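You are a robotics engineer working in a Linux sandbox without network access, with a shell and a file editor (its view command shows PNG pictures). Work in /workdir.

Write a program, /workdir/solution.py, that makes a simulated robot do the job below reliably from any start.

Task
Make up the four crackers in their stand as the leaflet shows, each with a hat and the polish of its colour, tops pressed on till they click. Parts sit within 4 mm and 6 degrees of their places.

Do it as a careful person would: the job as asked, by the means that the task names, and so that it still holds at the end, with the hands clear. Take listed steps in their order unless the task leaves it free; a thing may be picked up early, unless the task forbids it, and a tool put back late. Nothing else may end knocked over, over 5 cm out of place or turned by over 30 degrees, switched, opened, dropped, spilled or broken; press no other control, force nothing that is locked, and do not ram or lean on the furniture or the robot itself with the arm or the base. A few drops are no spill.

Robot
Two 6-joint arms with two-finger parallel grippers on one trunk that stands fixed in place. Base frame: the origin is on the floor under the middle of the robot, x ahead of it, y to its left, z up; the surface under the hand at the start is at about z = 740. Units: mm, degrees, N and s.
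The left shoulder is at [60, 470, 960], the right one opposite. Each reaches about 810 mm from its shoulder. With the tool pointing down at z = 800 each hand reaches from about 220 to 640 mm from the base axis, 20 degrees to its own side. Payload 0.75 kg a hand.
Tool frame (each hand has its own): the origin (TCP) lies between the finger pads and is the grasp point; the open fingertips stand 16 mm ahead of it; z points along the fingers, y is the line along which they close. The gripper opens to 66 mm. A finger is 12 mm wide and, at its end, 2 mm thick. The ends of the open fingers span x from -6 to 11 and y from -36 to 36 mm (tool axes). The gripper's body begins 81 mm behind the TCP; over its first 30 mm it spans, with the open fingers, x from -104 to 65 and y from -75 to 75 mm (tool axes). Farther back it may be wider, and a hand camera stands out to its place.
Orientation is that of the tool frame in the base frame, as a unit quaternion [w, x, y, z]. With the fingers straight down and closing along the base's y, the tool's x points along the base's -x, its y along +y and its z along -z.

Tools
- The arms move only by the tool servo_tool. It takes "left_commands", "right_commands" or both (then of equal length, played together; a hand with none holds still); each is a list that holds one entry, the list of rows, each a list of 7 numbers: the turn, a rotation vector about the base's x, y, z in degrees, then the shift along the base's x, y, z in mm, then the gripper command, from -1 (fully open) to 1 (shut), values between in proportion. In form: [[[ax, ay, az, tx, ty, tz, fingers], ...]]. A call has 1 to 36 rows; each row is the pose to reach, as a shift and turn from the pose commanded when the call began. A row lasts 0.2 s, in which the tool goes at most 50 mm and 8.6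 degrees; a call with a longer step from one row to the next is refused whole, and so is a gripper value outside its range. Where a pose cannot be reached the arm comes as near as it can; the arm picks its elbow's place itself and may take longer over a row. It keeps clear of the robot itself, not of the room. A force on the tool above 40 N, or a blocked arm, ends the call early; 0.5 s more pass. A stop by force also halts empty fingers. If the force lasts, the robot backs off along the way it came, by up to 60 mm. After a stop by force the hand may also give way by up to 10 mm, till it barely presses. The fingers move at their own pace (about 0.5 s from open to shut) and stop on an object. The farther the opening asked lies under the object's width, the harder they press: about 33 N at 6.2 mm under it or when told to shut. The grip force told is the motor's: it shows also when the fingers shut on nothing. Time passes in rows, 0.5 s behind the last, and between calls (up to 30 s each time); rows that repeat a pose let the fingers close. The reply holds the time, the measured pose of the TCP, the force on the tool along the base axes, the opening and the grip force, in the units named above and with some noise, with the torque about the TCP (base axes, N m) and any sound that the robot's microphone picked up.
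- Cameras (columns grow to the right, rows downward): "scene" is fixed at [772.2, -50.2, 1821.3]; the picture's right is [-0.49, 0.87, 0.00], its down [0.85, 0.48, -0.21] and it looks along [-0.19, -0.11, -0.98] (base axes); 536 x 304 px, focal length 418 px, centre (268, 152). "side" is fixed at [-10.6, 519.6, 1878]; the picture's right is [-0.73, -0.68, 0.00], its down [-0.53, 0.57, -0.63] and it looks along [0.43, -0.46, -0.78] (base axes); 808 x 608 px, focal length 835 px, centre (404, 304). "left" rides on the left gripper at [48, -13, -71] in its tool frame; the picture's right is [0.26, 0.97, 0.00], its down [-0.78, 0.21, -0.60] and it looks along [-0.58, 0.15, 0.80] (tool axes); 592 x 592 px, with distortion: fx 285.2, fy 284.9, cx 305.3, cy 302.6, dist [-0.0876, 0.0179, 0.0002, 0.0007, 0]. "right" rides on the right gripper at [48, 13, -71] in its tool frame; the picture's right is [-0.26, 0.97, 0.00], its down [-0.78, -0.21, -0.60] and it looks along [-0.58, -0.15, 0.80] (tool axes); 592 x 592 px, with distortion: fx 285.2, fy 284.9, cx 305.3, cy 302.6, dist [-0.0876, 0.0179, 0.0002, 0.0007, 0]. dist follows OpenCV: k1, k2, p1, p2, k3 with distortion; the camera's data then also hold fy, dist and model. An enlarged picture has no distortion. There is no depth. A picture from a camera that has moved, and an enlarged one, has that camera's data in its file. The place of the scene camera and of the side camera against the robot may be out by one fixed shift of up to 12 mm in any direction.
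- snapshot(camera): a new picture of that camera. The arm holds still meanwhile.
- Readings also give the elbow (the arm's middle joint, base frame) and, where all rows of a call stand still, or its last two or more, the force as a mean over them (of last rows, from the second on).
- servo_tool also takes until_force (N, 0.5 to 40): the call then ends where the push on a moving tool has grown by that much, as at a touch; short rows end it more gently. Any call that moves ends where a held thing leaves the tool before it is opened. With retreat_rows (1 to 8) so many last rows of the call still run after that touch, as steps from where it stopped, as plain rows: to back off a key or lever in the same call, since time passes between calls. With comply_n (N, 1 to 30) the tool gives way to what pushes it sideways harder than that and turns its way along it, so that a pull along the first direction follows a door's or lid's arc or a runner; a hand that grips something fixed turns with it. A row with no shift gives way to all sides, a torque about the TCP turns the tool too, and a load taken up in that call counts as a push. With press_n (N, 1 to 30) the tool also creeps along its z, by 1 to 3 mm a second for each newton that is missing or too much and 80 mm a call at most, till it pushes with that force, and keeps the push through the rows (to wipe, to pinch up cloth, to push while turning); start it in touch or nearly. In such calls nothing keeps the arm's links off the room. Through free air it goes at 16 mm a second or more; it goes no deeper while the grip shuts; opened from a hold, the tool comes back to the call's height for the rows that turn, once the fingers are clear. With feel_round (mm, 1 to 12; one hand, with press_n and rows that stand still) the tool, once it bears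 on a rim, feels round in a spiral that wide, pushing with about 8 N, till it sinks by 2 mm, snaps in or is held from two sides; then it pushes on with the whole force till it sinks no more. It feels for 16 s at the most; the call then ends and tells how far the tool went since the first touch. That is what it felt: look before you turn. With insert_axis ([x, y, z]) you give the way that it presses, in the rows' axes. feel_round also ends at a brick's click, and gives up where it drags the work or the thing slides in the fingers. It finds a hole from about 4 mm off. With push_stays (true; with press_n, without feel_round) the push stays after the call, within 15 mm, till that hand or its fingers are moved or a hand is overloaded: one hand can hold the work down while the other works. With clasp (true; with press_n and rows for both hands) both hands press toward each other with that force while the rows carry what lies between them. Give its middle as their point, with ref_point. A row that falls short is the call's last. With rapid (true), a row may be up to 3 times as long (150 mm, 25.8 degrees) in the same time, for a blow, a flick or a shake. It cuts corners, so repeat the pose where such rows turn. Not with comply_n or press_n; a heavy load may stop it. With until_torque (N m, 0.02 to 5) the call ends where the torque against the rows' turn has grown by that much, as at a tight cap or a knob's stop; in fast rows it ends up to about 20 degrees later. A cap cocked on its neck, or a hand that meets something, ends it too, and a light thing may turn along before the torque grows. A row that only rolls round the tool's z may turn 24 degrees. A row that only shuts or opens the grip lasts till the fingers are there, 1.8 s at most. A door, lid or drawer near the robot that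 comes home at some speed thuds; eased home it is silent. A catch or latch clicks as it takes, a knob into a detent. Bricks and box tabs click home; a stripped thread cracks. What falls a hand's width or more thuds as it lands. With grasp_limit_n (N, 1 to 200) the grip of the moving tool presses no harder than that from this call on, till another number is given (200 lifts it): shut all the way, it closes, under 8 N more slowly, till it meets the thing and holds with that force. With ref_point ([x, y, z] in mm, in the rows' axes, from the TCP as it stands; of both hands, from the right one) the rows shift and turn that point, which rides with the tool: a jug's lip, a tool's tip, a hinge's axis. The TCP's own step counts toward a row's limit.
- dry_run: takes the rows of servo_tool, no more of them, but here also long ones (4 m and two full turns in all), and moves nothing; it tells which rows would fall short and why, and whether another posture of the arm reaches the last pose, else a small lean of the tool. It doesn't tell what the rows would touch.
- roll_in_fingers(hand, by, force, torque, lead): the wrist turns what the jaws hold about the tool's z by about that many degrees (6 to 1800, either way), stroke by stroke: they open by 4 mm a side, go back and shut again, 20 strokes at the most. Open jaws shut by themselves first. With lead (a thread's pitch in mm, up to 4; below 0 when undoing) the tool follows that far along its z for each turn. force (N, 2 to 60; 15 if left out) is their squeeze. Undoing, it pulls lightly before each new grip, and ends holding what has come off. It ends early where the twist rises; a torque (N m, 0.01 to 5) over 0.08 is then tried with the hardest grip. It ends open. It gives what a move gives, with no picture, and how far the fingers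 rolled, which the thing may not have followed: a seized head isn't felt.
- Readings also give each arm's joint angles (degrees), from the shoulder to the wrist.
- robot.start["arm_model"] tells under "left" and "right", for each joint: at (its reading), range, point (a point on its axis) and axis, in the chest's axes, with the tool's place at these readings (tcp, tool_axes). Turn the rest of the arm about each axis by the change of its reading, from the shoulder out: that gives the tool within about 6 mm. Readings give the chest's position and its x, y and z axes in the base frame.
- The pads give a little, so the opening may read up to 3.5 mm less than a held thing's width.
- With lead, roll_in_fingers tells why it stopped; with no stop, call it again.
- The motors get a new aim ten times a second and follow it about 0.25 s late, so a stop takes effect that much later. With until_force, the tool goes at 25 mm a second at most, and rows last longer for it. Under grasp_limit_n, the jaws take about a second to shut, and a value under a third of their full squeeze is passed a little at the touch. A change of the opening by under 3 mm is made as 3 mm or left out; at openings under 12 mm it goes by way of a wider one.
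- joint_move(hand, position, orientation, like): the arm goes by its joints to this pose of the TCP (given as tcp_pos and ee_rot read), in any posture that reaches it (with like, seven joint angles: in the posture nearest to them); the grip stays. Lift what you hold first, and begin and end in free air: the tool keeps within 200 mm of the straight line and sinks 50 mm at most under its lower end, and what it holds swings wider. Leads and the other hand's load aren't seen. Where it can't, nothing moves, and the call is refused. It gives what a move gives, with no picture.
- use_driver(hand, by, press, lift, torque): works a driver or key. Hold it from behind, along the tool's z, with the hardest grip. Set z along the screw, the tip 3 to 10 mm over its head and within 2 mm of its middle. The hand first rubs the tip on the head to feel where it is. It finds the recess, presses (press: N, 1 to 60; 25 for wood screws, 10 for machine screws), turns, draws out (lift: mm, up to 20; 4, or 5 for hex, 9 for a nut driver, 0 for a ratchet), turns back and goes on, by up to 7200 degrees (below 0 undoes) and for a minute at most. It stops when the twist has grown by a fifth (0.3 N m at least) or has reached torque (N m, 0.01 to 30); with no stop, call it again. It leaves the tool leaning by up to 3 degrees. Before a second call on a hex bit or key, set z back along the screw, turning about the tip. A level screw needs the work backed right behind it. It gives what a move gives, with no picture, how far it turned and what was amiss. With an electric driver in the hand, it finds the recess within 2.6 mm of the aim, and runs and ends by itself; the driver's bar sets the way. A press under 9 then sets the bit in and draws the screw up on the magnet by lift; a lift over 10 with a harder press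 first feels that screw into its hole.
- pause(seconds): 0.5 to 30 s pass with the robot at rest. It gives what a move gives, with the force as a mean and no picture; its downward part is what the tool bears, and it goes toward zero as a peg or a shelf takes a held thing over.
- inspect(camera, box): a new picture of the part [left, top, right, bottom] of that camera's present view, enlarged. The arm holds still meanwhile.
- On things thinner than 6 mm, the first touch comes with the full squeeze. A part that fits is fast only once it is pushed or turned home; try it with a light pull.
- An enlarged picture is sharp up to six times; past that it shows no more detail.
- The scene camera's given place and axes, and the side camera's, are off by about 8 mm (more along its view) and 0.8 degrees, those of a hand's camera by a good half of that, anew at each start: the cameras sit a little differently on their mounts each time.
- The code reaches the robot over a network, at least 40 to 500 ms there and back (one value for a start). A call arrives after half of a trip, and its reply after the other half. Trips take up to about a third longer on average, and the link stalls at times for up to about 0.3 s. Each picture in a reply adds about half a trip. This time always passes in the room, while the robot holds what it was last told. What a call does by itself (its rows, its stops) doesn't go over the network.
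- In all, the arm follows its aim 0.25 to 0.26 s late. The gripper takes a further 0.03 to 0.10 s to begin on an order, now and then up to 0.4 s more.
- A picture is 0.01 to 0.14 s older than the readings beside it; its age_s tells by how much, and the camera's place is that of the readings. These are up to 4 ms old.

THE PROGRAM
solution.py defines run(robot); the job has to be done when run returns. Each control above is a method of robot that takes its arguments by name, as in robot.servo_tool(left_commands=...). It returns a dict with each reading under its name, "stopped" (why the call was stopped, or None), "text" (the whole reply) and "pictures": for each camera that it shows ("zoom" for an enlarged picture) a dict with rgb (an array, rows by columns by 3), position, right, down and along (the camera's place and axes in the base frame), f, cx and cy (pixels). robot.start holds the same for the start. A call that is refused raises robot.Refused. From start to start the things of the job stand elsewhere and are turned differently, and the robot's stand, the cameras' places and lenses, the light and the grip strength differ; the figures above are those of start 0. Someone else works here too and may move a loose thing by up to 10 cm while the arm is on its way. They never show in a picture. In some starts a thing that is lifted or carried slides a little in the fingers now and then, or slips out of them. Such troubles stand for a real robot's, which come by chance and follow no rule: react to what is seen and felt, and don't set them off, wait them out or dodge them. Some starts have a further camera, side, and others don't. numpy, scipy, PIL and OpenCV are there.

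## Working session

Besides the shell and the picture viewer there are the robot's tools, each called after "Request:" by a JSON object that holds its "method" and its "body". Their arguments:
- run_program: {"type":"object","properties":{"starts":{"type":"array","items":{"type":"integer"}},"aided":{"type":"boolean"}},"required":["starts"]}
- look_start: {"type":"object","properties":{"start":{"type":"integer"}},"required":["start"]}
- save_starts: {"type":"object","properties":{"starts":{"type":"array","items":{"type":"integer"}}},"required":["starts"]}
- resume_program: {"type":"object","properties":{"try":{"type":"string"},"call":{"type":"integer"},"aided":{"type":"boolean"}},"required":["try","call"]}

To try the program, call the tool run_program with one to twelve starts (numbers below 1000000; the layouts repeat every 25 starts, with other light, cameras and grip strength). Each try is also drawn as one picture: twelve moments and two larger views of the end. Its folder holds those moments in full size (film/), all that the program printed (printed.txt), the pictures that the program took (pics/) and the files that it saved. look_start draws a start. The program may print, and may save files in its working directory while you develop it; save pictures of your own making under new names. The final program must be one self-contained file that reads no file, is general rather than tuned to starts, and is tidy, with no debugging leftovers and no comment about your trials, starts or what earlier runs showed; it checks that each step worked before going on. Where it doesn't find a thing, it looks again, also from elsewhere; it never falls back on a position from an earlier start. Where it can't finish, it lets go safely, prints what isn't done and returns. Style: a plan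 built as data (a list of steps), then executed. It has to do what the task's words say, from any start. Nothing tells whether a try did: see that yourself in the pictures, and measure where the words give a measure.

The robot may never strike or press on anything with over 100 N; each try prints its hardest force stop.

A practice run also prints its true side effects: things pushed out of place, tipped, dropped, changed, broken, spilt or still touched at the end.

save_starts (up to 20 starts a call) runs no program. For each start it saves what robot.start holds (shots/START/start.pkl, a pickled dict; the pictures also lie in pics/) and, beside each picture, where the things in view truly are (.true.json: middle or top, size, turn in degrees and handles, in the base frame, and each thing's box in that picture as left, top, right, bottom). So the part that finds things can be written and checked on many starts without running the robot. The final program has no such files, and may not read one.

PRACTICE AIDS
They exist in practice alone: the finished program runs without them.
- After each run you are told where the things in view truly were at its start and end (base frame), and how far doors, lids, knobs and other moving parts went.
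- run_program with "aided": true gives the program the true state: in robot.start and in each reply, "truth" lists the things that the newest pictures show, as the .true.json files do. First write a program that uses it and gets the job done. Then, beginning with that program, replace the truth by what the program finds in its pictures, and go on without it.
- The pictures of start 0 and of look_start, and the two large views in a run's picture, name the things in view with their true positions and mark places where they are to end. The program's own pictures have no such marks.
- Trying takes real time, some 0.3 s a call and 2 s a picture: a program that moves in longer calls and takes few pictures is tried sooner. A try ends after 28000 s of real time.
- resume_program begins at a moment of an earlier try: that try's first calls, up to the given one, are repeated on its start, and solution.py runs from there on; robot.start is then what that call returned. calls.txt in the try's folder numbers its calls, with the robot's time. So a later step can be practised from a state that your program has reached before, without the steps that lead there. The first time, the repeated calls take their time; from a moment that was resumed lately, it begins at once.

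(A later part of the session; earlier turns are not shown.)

View /workdir/dev/g1.png

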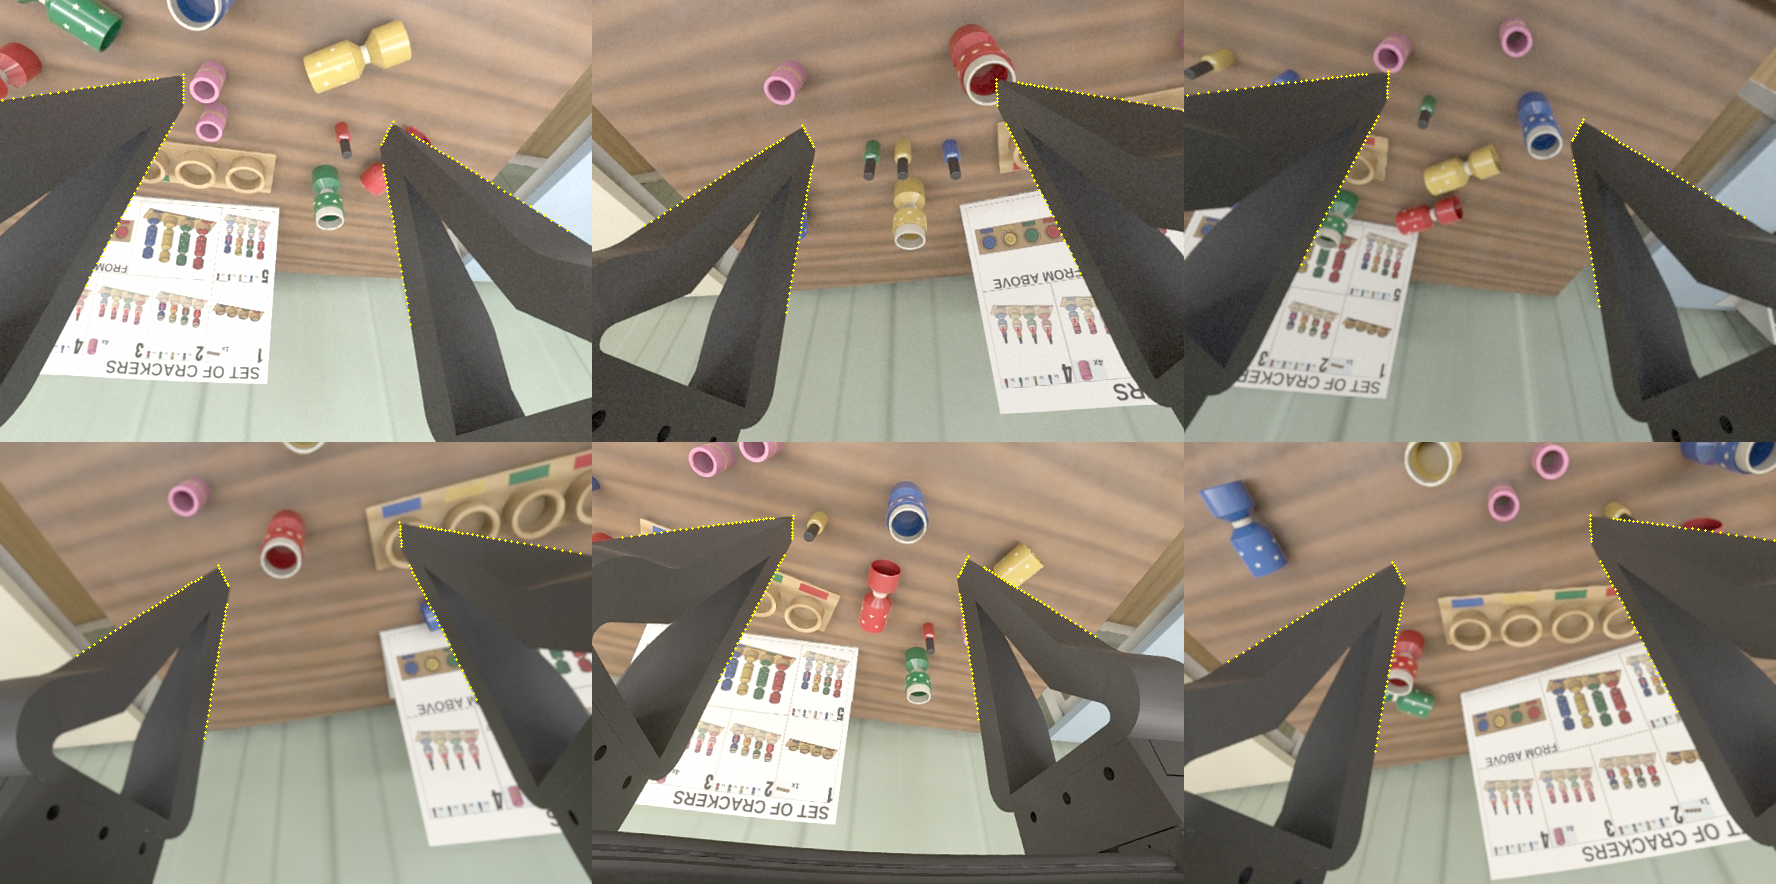

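```bash
cd /workdir; ls; wc -l src/* dev/*
```

```text
dev
pics
runs
shots
solution.py
src
start0
      79 src/a_math.py
     165 src/b_shapes.py
     220 src/c_vision.py
      68 dev/base0.py
      56 dev/dims.py
      51 dev/dims2.py
      49 dev/fing.py
    9602 dev/g1.png
    8627 dev/g2.png
      28 dev/lib.py
      13 dev/m.py
   12063 dev/m1.png
    7055 dev/m2.png
   16719 dev/m3.png
      14 dev/mont.py
      11 dev/survey.py
     456 dev/survey.txt
      70 dev/vis0.py
   55346 total
```

```bash
cd /workdir; cat src/a_math.py src/b_shapes.py
```

```text
import itertools
from dataclasses import dataclass, replace
from functools import cached_property

import cv2
import numpy as np
from scipy.spatial import ConvexHull
from scipy.spatial.transform import Rotation

# ------------------------------------------------------------------------------------ geometry

X, Y, Z = np.eye(3)


def unit(v):
    return v / np.maximum(np.linalg.norm(v, axis=-1, keepdims=True), 1e-9)


def length(v):
    return float(np.linalg.norm(v))


def turn(vector):
    """The rotation matrix of a rotation vector in degrees."""
    return cv2.Rodrigues(np.radians(np.asarray(vector, float)))[0]


def turn_of(matrix):
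    """The rotation vector, in degrees, of a rotation matrix."""
    return Rotation.from_matrix(matrix).as_rotvec(degrees=True)


def angle_between(a, b):
    return float(np.degrees(np.arctan2(length(np.cross(a, b)), np.dot(a, b))))


def swing(a, b):
    """The shortest rotation that takes direction a to direction b."""
    return turn(unit(np.cross(a, b)) * angle_between(a, b))


def heading(degrees):
    return np.array([np.cos(np.radians(degrees)), np.sin(np.radians(degrees)), 0.0])


def bearing(v):
    return float(np.degrees(np.arctan2(v[1], v[0])))


class Pose:
    """A rigid motion: rotation matrix R and position p."""

    def __init__(self, R=None, p=(0, 0, 0)):
        self.R = np.eye(3) if R is None else np.asarray(R, float)
        self.p = np.asarray(p, float)

    def __matmul__(self, other):
        return Pose(self.R @ other.R, self.R @ other.p + self.p)

    def __call__(self, points):
        return np.asarray(points, float) @ self.R.T + self.p

    @property
    def inv(self):
        return Pose(self.R.T, -self.R.T @ self.p)

    @property
    def axis(self):
        return self.R[:, 2]

    def shifted(self, by):
        return Pose(self.R, self.p + by)

    def nudged(self, twist):
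        """Shifted by twist[:3] and turned about its own origin by twist[3:]."""
        return Pose(turn(twist[3:]) @ self.R, self.p + twist[:3])

    def twist_to(self, other):
        return np.r_[other.p - self.p, turn_of(other.R @ self.R.T)]


# -------------------------------------------------------------------------------------- shapes

NOTHING, RED, GREEN, GOLD, BLUE, PINK, CREAM, BLACK, WOOD, OWN = range(10)
COLOURS = {RED: "red", GREEN: "green", GOLD: "gold", BLUE: "blue"}
TABLE = 740.0


class Lathe:
    """A solid of revolution. Each (radius, height, material) begins a stretch of its profile."""

    def __init__(self, profile, at=(0, 0, 0)):
        self.at = np.array(at, float)
        self.r, self.h, materials = np.array(profile, float).T
        self.materials = materials[:-1].astype(int)
        r, low, high = self.r.max(), self.h.min(), self.h.max()
        self.corners = self.at + list(itertools.product((-r, r), (-r, r), (low, high)))

    def trace(self, eye, rays):
        """How far each ray goes till it meets the solid, and the material there."""
        (ox, oy, oz), (dx, dy, dz) = eye - self.at, rays.T[:, :, None]
        r0, r1, h0, h1 = self.r[:-1], self.r[1:], self.h[:-1], self.h[1:]
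        flat = h0 == h1
        with np.errstate(all="ignore"):
            slope = (r1 - r0) / (h1 - h0)
            r_eye = r0 + slope * (oz - h0)
            a = dx * dx + dy * dy - (slope * dz) ** 2
            b = ox * dx + oy * dy - r_eye * slope * dz
            root = np.sqrt(b * b - a * (ox * ox + oy * oy - r_eye**2))
            t = np.where(flat, (h0 - oz) / dz, np.stack([(-b - root) / a, (-b + root) / a]))
            along = np.where(flat, (np.hypot(ox + t * dx, oy + t * dy) - r0) / (r1 - r0),
                             (oz + t * dz - h0) / (h1 - h0))
            t = np.where((t > 0) & (along >= 0) & (along <= 1), t, np.inf).min(0)
        return t.min(1), self.materials[t.argmin(1)]

    def edges(self, eye, step):
        """Points and tangents of the rims, and of the contour as seen from the eye."""
        ox, oy, oz = eye - self.at
        points, tangents = [], []
        for r, h in sorted(set(zip(self.r, self.h))):
            if r > 0:
                f = np.linspace(0, 2 * np.pi, max(10, int(2 * np.pi * r / step)), endpoint=False)
                points.append(np.c_[r * np.cos(f), r * np.sin(f), h + 0 * f])
                tangents.append(np.c_[-np.sin(f), np.cos(f), 0 * f])
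        for r0, r1, h0, h1 in zip(self.r, self.r[1:], self.h, self.h[1:]):
            if h1 - h0 < 3:
                continue
            cosine = (r0 + (r1 - r0) * (oz - h0) / (h1 - h0)) / max(np.hypot(ox, oy), 1e-6)
            for side in (-1, 1) if abs(cosine) < 1 else ():
                out = heading(np.degrees(np.arctan2(oy, ox) + side * np.arccos(cosine)))
                line = along_line(r0 * out + h0 * Z, r1 * out + h1 * Z, step)
                points.append(line[0])
                tangents.append(line[1])
        return np.vstack(points) + self.at, np.vstack(tangents)


class Hull:
    """A convex solid of one material; lines are the pairs of corners that show as edges."""

    def __init__(self, corners, material, lines=()):
        self.corners, self.material, self.lines = np.array(corners, float), material, lines
        self.planes = np.unique(ConvexHull(self.corners).equations.round(6), axis=0)

    def trace(self, eye, rays):
        toward = rays @ self.planes[:, :3].T
        with np.errstate(all="ignore"):
            t = -(self.planes[:, :3] @ eye + self.planes[:, 3]) / toward
        enter = np.where(toward < 0, t, -np.inf).max(1)
        leave = np.where(toward > 0, t, np.inf).min(1)
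        return np.where((enter > 0) & (enter < leave), enter, np.inf), np.full(len(rays), self.material)

    def edges(self, eye, step):
        lines = [along_line(self.corners[i], self.corners[j], step) for i, j in self.lines]
        return [np.vstack([np.empty((0, 3))] + [line[k] for line in lines]) for k in (0, 1)]


def along_line(a, b, step):
    n = max(2, int(length(b - a) / step))
    return a + np.outer((np.arange(n) + 0.5) / n, b - a), np.tile(unit(b - a), (n, 1))


def slab(low, high, material):
    """A box whose upper face shows its edges."""
    return Hull(list(itertools.product(*zip(low, high))), material, ((1, 3), (3, 7), (7, 5), (5, 1)))


class Shape:
    def __init__(self, *solids):
        self.solids = solids
        corners = np.vstack([solid.corners for solid in solids])
        self.low, self.high = corners.min(0), corners.max(0)
        self.middle, self.reach = (self.low + self.high) / 2, length(self.high - self.low) / 2


SOCKETS = {colour: np.array([80.0 * i - 120, 7.2, 8.0]) for i, colour in enumerate(COLOURS)}
RING = [(32, 0, WOOD), (32, 26, WOOD), (26.7, 26, WOOD), (24.8, 24, WOOD), (24.8, 0, WOOD)]
SHAPES = {
    "base": Shape(Lathe([(0, 0, OWN), (24, 0, OWN), (24, 31.7, OWN), (11.3, 45, CREAM), (11.3, 52, OWN),
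                         (24, 63.3, OWN), (24, 88.7, OWN), (20.8, 88.7, CREAM), (20.8, 102, CREAM),
                         (18.3, 102, CREAM), (18.3, 88.3, OWN), (18.3, 66, OWN), (0, 66, OWN)])),
    "top": Shape(Lathe([(0, 52, OWN), (22.4, 52, OWN), (22.4, 0, OWN), (24, 0, OWN), (24, 55, OWN),
                        (11.3, 66.8, CREAM), (11.3, 73.2, OWN), (24, 86, OWN), (24, 118, OWN),
                        (22.8, 118, OWN), (22.8, 88, OWN), (0, 88, OWN)])),
    "hat": Shape(Lathe([(11.8, 0, PINK), (16, 0, PINK), (16, 21.5, GOLD), (16, 26.5, PINK), (16, 48, PINK),
                        (13, 48, PINK), (11.8, 46.8, PINK), (11.8, 0, PINK)])),
    "polish": Shape(Lathe([(0, 0, OWN), (11, 0, OWN), (11, 32, OWN), (7, 35.5, BLACK), (7, 66, BLACK),
                           (0, 66, BLACK)])),
    "stand": Shape(slab((-165, -47.5, 0), (165, 47.5, 8), WOOD),
                   *[Lathe(RING, at) for at in SOCKETS.values()],
                   *[slab((at[0] - 25, -45.5, 8), (at[0] + 25, -29.5, 8.2), colour)
                     for colour, at in SOCKETS.items()]),
}


@dataclass(eq=False)
class Thing:
    """Something with a shape and a pose. A part's origin is the middle of its lower end."""

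    kind: str
    colour: int
    pose: Pose
    shape: Shape = None

    def __post_init__(self):
        self.shape = self.shape or SHAPES[self.kind]

    def __str__(self):
        return f"{COLOURS.get(self.colour, 'the')} {self.kind}"

    @property
    def middle(self):
        return self.pose(self.shape.middle)

    @property
    def height(self):
        return self.shape.high[2]

    @property
    def radius(self):
        return self.shape.high[0]

    @property
    def lying(self):
        return abs(self.pose.axis[2]) < 0.5

    def at(self, pose):
        return replace(self, pose=pose)


def trace(things, eye, rays):
    """How far each ray goes till it meets one of the things, and the material there."""
    far, seen = np.full(len(rays), np.inf), np.full(len(rays), NOTHING)
    for thing in things:
        local_eye, local_rays = thing.pose.inv(eye), rays @ thing.pose.R
        for solid in thing.shape.solids:
            low, high = solid.corners.min(0), solid.corners.max(0)
            offset = (low + high) / 2 - local_eye
            near = np.flatnonzero(offset @ offset - (local_rays @ offset) ** 2 < (high - low) @ (high - low) / 4)
            if len(near):
                t, material = solid.trace(local_eye, local_rays[near])
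                first = t < far[near]
                far[near[first]] = t[first]
                seen[near[first]] = np.where(material == OWN, thing.colour, material)[first]
    return far, seen
```

```bash
cd /workdir; cat src/c_vision.py; cat dev/lib.py
```

```text
# -------------------------------------------------------------------------------------- vision

# How each material looks: ranges of hue (degrees), saturation and brightness.
LOOKS = {RED: ((-12, 10), (0.58, 2), (0.1, 2)), GREEN: ((115, 170), (0.36, 2), (0.07, 2)),
         GOLD: ((38, 56), (0.5, 2), (0.15, 2)), BLUE: ((203, 245), (0.4, 2), (0.1, 2)),
         PINK: ((-48, -12), (0.25, 0.72), (0.12, 2)), CREAM: ((-999, 999), (-1, 0.27), (0.38, 2)),
         BLACK: ((-999, 999), (-1, 0.38), (-1, 0.27)), WOOD: ((29, 42), (0.4, 0.75), (0.2, 2))}
SOFTNESS = (6, 0.12, 0.08)


class View:
    """A picture with its lens, and the camera's pose as the robot tells it."""

    def __init__(self, image, pose, focal, centre, distortion):
        self.image, self.pose, self.focal, self.centre, self.distortion = image, pose, focal, centre, distortion
        self.size = np.array(image.shape[1::-1])

    @classmethod
    def of(cls, picture):
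        u, _, v = np.linalg.svd(np.array([picture["right"], picture["down"], picture["along"]], float).T)
        return cls(np.asarray(picture["rgb"], np.float32), Pose(u @ v, picture["position"]),
                   np.array([picture["f"], picture.get("fy", picture["f"])]),
                   np.array([picture["cx"], picture["cy"]]) - 0.5, np.array(picture.get("dist", [0] * 5), float))

    @cached_property
    def halved(self):
        return View(cv2.pyrDown(self.image), self.pose, self.focal / 2, self.centre / 2, self.distortion)

    @cached_property
    def likeness(self):
        """For each pixel and material, how much it looks like that material (0 to 1)."""
        hue, saturation, brightness = cv2.split(cv2.cvtColor(cv2.blur(self.image, (2, 2)) / 255, cv2.COLOR_RGB2HSV))
        values = np.where(hue > 280, hue - 360, hue), saturation, brightness
        maps = np.zeros((OWN, *hue.shape), np.float32)
        for material, ranges in LOOKS.items():
            fits = [np.minimum(v - low, high - v) / soft for v, (low, high), soft in zip(values, ranges, SOFTNESS)]
            maps[material] = np.clip(0.5 + np.minimum.reduce(fits), 0, 1)
        return maps

    @cached_property
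    def slopes(self):
        """The direction of each pixel's edge as a doubled angle, fading where there is no edge."""
        gx, gy = (cv2.Sobel(self.image, cv2.CV_32F, *d) / 8 for d in ((1, 0), (0, 1)))
        xx, xy, yy = (cv2.GaussianBlur((a * b).sum(2), (0, 0), 0.7) for a, b in ((gx, gx), (gx, gy), (gy, gy)))
        return np.stack([xx - yy, 2 * xy]) / (xx + yy + 40)

    def project(self, camera, points):
        """The pixels of points, seen by the camera at this pose."""
        local = camera.inv(points)
        x, y = np.moveaxis(np.clip(local[..., :2] / np.maximum(local[..., 2:], 1.0), -1.6, 1.6), -1, 0)
        k1, k2, p1, p2, k3 = self.distortion
        r2 = x * x + y * y
        radial = 1 + r2 * (k1 + r2 * (k2 + r2 * k3))
        return np.stack([x * radial + 2 * p1 * x * y + p2 * (r2 + 2 * x * x),
                         y * radial + 2 * p2 * x * y + p1 * (r2 + 2 * y * y)], -1) * self.focal + self.centre

    def rays(self, camera, pixels):
        flat = ((np.asarray(pixels, float) - self.centre) / self.focal).reshape(-1, 1, 2)
        flat = cv2.undistortPoints(flat, np.eye(3), self.distortion).reshape(-1, 2)
        return unit(np.c_[flat, np.ones(len(flat))]) @ camera.R.T

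    def holds(self, pixels, margin=0):
        return ((pixels >= margin) & (pixels <= self.size - 1 - margin)).all(-1)

    def lookup(self, maps, layers, pixels):
        u, v = np.moveaxis(np.clip(np.rint(pixels), 0, self.size - 1).astype(int), -1, 0)
        return maps[layers, v, u]

    def grain(self, camera, thing):
        """Millimetres to a pixel at the thing."""
        return max(camera.inv(thing.middle)[2], 0.5 * length(thing.middle - camera.p), 40) / self.focal[0]


class Outline:
    """The edges of a thing that a view ought to show, with the materials on their two sides."""

    def __init__(self, view, camera, thing, others=(), spacing=3.0):
        eye = thing.pose.inv(camera.p)
        edges = [solid.edges(eye, spacing * view.grain(camera, thing)) for solid in thing.shape.solids]
        points, tangents = (np.vstack([edge[k] for edge in edges]) for k in (0, 1))
        inside = view.holds(view.project(camera, thing.pose(points)), 3)
        points, tangents = points[inside], tangents[inside]
        sight = thing.pose(points) - camera.p
        distance = np.linalg.norm(sight, axis=1)
        across = unit(np.cross(sight, tangents @ thing.pose.R.T))
        gap = across * (1.3 * distance / view.focal[0])[:, None]
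        far, seen = trace([thing, *others], camera.p, unit(np.vstack([sight, sight - gap, sight + gap])))
        shows = far[:len(points)] > distance - 0.7
        self.sides = seen.reshape(3, -1)[1:, shows]
        self.points, self.tangents, self.across = points[shows], tangents[shows], across[shows]

    def __len__(self):
        return len(self.points)

    def drawn(self, view, camera, pose):
        """Pixels and unit normals of the edges with the thing at this pose."""
        pixels = view.project(camera, pose(self.points))
        along = unit(view.project(camera, pose(self.points + 0.1 * self.tangents)) - pixels)
        normals = np.c_[along[:, 1], -along[:, 0]]
        side = view.project(camera, pose(self.points) + 0.1 * self.across) - pixels
        return pixels, normals * np.sign((normals * side).sum(1))[:, None]

    def agreement(self, view, pixels, normals):
        """How well the colours beside these pixels (edges by candidates) suit the edges, 0 to 1."""
        a, b = self.sides[:, :, None]
        before, behind = pixels - 1.6 * normals[:, None], pixels + 1.6 * normals[:, None]
        like = [[view.lookup(view.likeness, material, at) for at in (before, behind)] for material in (a, b)]
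        first = np.where(a == NOTHING, 1 - like[1][0], like[0][0])
        second = np.where(b == NOTHING, 1 - like[0][1], like[1][1])
        dark = np.maximum(view.lookup(view.likeness, BLACK, before), view.lookup(view.likeness, BLACK, behind))
        return (0.2 + 0.8 * first) * (0.2 + 0.8 * second) * np.where((a == BLACK) | (b == BLACK), 1, 1 - 0.8 * dark)

    def measure(self, view, pixels, normals, reach):
        """For each edge, how far along its normal the picture has it, and how surely (0 to 1)."""
        steps = np.arange(-np.ceil(reach) - 2, np.ceil(reach) + 3)
        line = pixels[:, None] + normals[:, None] * steps[:, None]
        along = np.c_[-normals[:, 1], normals[:, 0]][:, None]
        colours = sum(cv2.remap(view.image, (line + k * along).astype(np.float32), None, cv2.INTER_LINEAR,
                                borderMode=cv2.BORDER_REPLICATE) for k in (-1, 0, 1)) / 3
        jump = np.linalg.norm(colours[:, 2:] - colours[:, :-2], axis=2)
        before, here, behind = jump[:, :-2], jump[:, 1:-1], jump[:, 2:]
        offset = steps[2:-2] + np.clip(0.5 * (behind - before) / np.maximum(2 * here - before - behind, 1e-3), -1, 1)
        sure = ((here >= before) & (here >= behind)) * np.clip((here - 4) / 16, 0, 1)
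        sure *= self.agreement(view, line[:, 2:-2], normals)
        best = np.arange(len(pixels)), (sure * np.exp(-1.5 * (offset / reach) ** 2)).argmax(1)
        return offset[best], sure[best]

    def scores(self, view, pixels, normals, shifts):
        """For each shift in the picture, the summed likeness of what lies there to the edges."""
        at = pixels[:, None] + shifts
        nx, ny = normals.T[:, :, None]
        edge = view.lookup(view.slopes, 0, at) * (nx * nx - ny * ny) + view.lookup(view.slopes, 1, at) * 2 * nx * ny
        return ((0.25 + 0.75 * np.maximum(edge, 0)) * self.agreement(view, at, normals) * view.holds(at)).sum(0)


def coarsened(view, camera, thing, grain):
    """The view, halved till a pixel is about so many millimetres at the thing."""
    while view.grain(camera, thing) < grain / 1.4:
        view = view.halved
    return view


def search(view, camera, things, others, reach, grain=1.5):
    """The shift in the picture, within reach (mm), that best suits the things: (turn of the sight, score)."""
    view = coarsened(view, camera, things[0], grain)
    radius = int(reach / view.grain(camera, things[0])) + 1
    shifts = np.stack(np.meshgrid(*[np.arange(-radius, radius + 1.0)] * 2), -1).reshape(-1, 2)
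    shifts = shifts[np.linalg.norm(shifts, axis=1) <= radius]
    total, count, drawn = np.zeros(len(shifts)), 0, []
    for thing in things:
        outline = Outline(view, camera, thing, [t for t in (*things, *others) if t is not thing])
        if len(outline):
            pixels, normals = outline.drawn(view, camera, thing.pose)
            total, count = total + outline.scores(view, pixels, normals, shifts), count + len(outline)
            drawn.append(pixels)
    if count < 8:
        return np.eye(3), 0.0
    middle = np.vstack(drawn).mean(0)
    return swing(*view.rays(camera, [middle, middle + shifts[total.argmax()]])), total.max() / count


@dataclass(eq=False)
class Guess:
    """A thing's pose, with its spread as three shifts and three turns; riding things move with the camera."""

    thing: Thing
    spread: tuple
    rides: bool = False
    start: Pose = None
    quality: float = 0.0
    seen: int = 0

    def __post_init__(self):
        self.found = self.thing.at(self.start or self.thing.pose)


def fit(view, camera, spread, guesses, others=(), start=None, grain=1.5):
    """Moves the camera and the guessed things till their edges lie on the picture's.

    Returns the camera's pose and its covariance. Each guess gets its pose and the share of its
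    edges that the picture bears out. Riding things are given as if the camera were at its guess.
    """
    prior = np.concatenate([spread, *[guess.spread for guess in guesses]]) ** -2.0
    levels = [view]
    while levels[-1].grain(camera, guesses[0].found) < grain / 1.4:
        levels.append(levels[-1].halved)
    eye, normal = start or camera, np.diag(prior)
    for level, reaches in [(levels[-1], (5, 4))] + [(level, (3, 2.5, 2)) for level in levels[::-1]]:
        scene = [guess.found.at(eye @ camera.inv @ guess.found.pose) if guess.rides else guess.found
                 for guess in guesses]
        outlines = [Outline(level, camera if guess.rides else eye, guess.found,
                            [t.at(camera @ eye.inv @ t.pose) if guess.rides else t
                             for t in (*scene, *others) if t is not own]) for guess, own in zip(guesses, scene)]
        for reach in reaches:
            normal = np.diag(prior)
            pull = prior * np.concatenate([eye.twist_to(camera)] + [g.found.pose.twist_to(g.thing.pose) for g in guesses])
            for k, (guess, outline) in enumerate(zip(guesses, outlines), 1):
                guess.quality, guess.seen = 0.0, len(outline)
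                if not len(outline):
                    continue
                lens, pose = camera if guess.rides else eye, guess.found.pose
                pixels, normals = outline.drawn(level, lens, pose)
                offset, sure = outline.measure(level, pixels, normals, reach)
                guess.quality = float(np.mean(np.minimum(2 * sure, 1) * (np.abs(offset) < 1.5)))
                points = pose(outline.points)
                slope = np.stack([((level.project(lens, points + 0.1 * e) - pixels) * normals).sum(1) / 0.1
                                  for e in np.eye(3)], 1)
                jacobian = np.zeros((len(points), len(prior)))
                jacobian[:, 6 * k:6 * k + 6] = np.c_[slope, np.radians(np.cross(points - pose.p, slope))]
                if not guess.rides:
                    jacobian[:, :6] = -np.c_[slope, np.radians(np.cross(points - eye.p, slope))]
                weighted = jacobian.T * sure / (1 + (offset / (0.35 * reach)) ** 2)
                normal, pull = normal + weighted @ jacobian, pull + weighted @ offset
            step = np.linalg.solve(normal, pull).reshape(-1, 6)
            eye = eye.nudged(step[0])
            for guess, twist in zip(guesses, step[1:]):
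                guess.found = guess.found.at(guess.found.pose.nudged(twist))
    return eye, np.linalg.inv(normal)[:6, :6]
import glob,json,pickle,sys,time,os
for f in sorted(glob.glob('/workdir/src/*.py')): exec(compile(open(f).read(),f,'exec'))
sys.path.insert(0,'/workdir/dev'); from mont import mont
np.set_printoptions(precision=2,suppress=True,linewidth=200)
CN={v:k for k,v in COLOURS.items()}
def loadpng(png):
    p=json.load(open(png[:-4]+'.json')); p['rgb']=cv2.imread(png)[:,:,::-1].copy(); return View.of(p)
def start(s): return pickle.load(open(f'/workdir/shots/{s}/start.pkl','rb'))
def mk(t):
    w=t['name'].split(); kind=w[-1]; c=CN.get(w[0],PINK if kind=='hat' else WOOD); H=SHAPES[kind].high[2]
    R=swing(Z,heading(t['yaw'])) if t['tilt']>45 else turn([0,0,t['yaw']]) if kind=='stand' else np.eye(3)
    return Thing(kind,c,Pose(R,np.array(t['centre'])-R[:,2]*H/2))
def truth(s):
    th={}
    for f in glob.glob(f'/workdir/shots/{s%25}/pics/*.true.json'):
        for t in json.load(open(f))['things']: th[(t['name'],tuple(t['centre']))]=t
    return [mk(th[k]) for k in sorted(th)]
def overlay(view,cam,things,sc=1,im=None,col=(0,255,255),others=()):
    if im is None:
        im=view.image.astype(np.uint8)[:,:,::-1].copy()
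        if sc!=1: im=cv2.resize(im,None,fx=sc,fy=sc,interpolation=cv2.INTER_CUBIC)
    for t in things:
        o=Outline(view,cam,t,[x for x in list(things)+list(others) if x is not t],spacing=2.5/sc)
        if len(o):
            for u in (o.drawn(view,cam,t.pose)[0]+.5)*sc:
                if 0<=u[0]<im.shape[1] and 0<=u[1]<im.shape[0]: im[int(u[1]),int(u[0])]=col
    return im
def readpose(r,h): q=r[h+'_ee_rot']; return Pose(Rotation.from_quat([*q[1:],q[0]]).as_matrix(),r[h+'_tcp_pos'])
```

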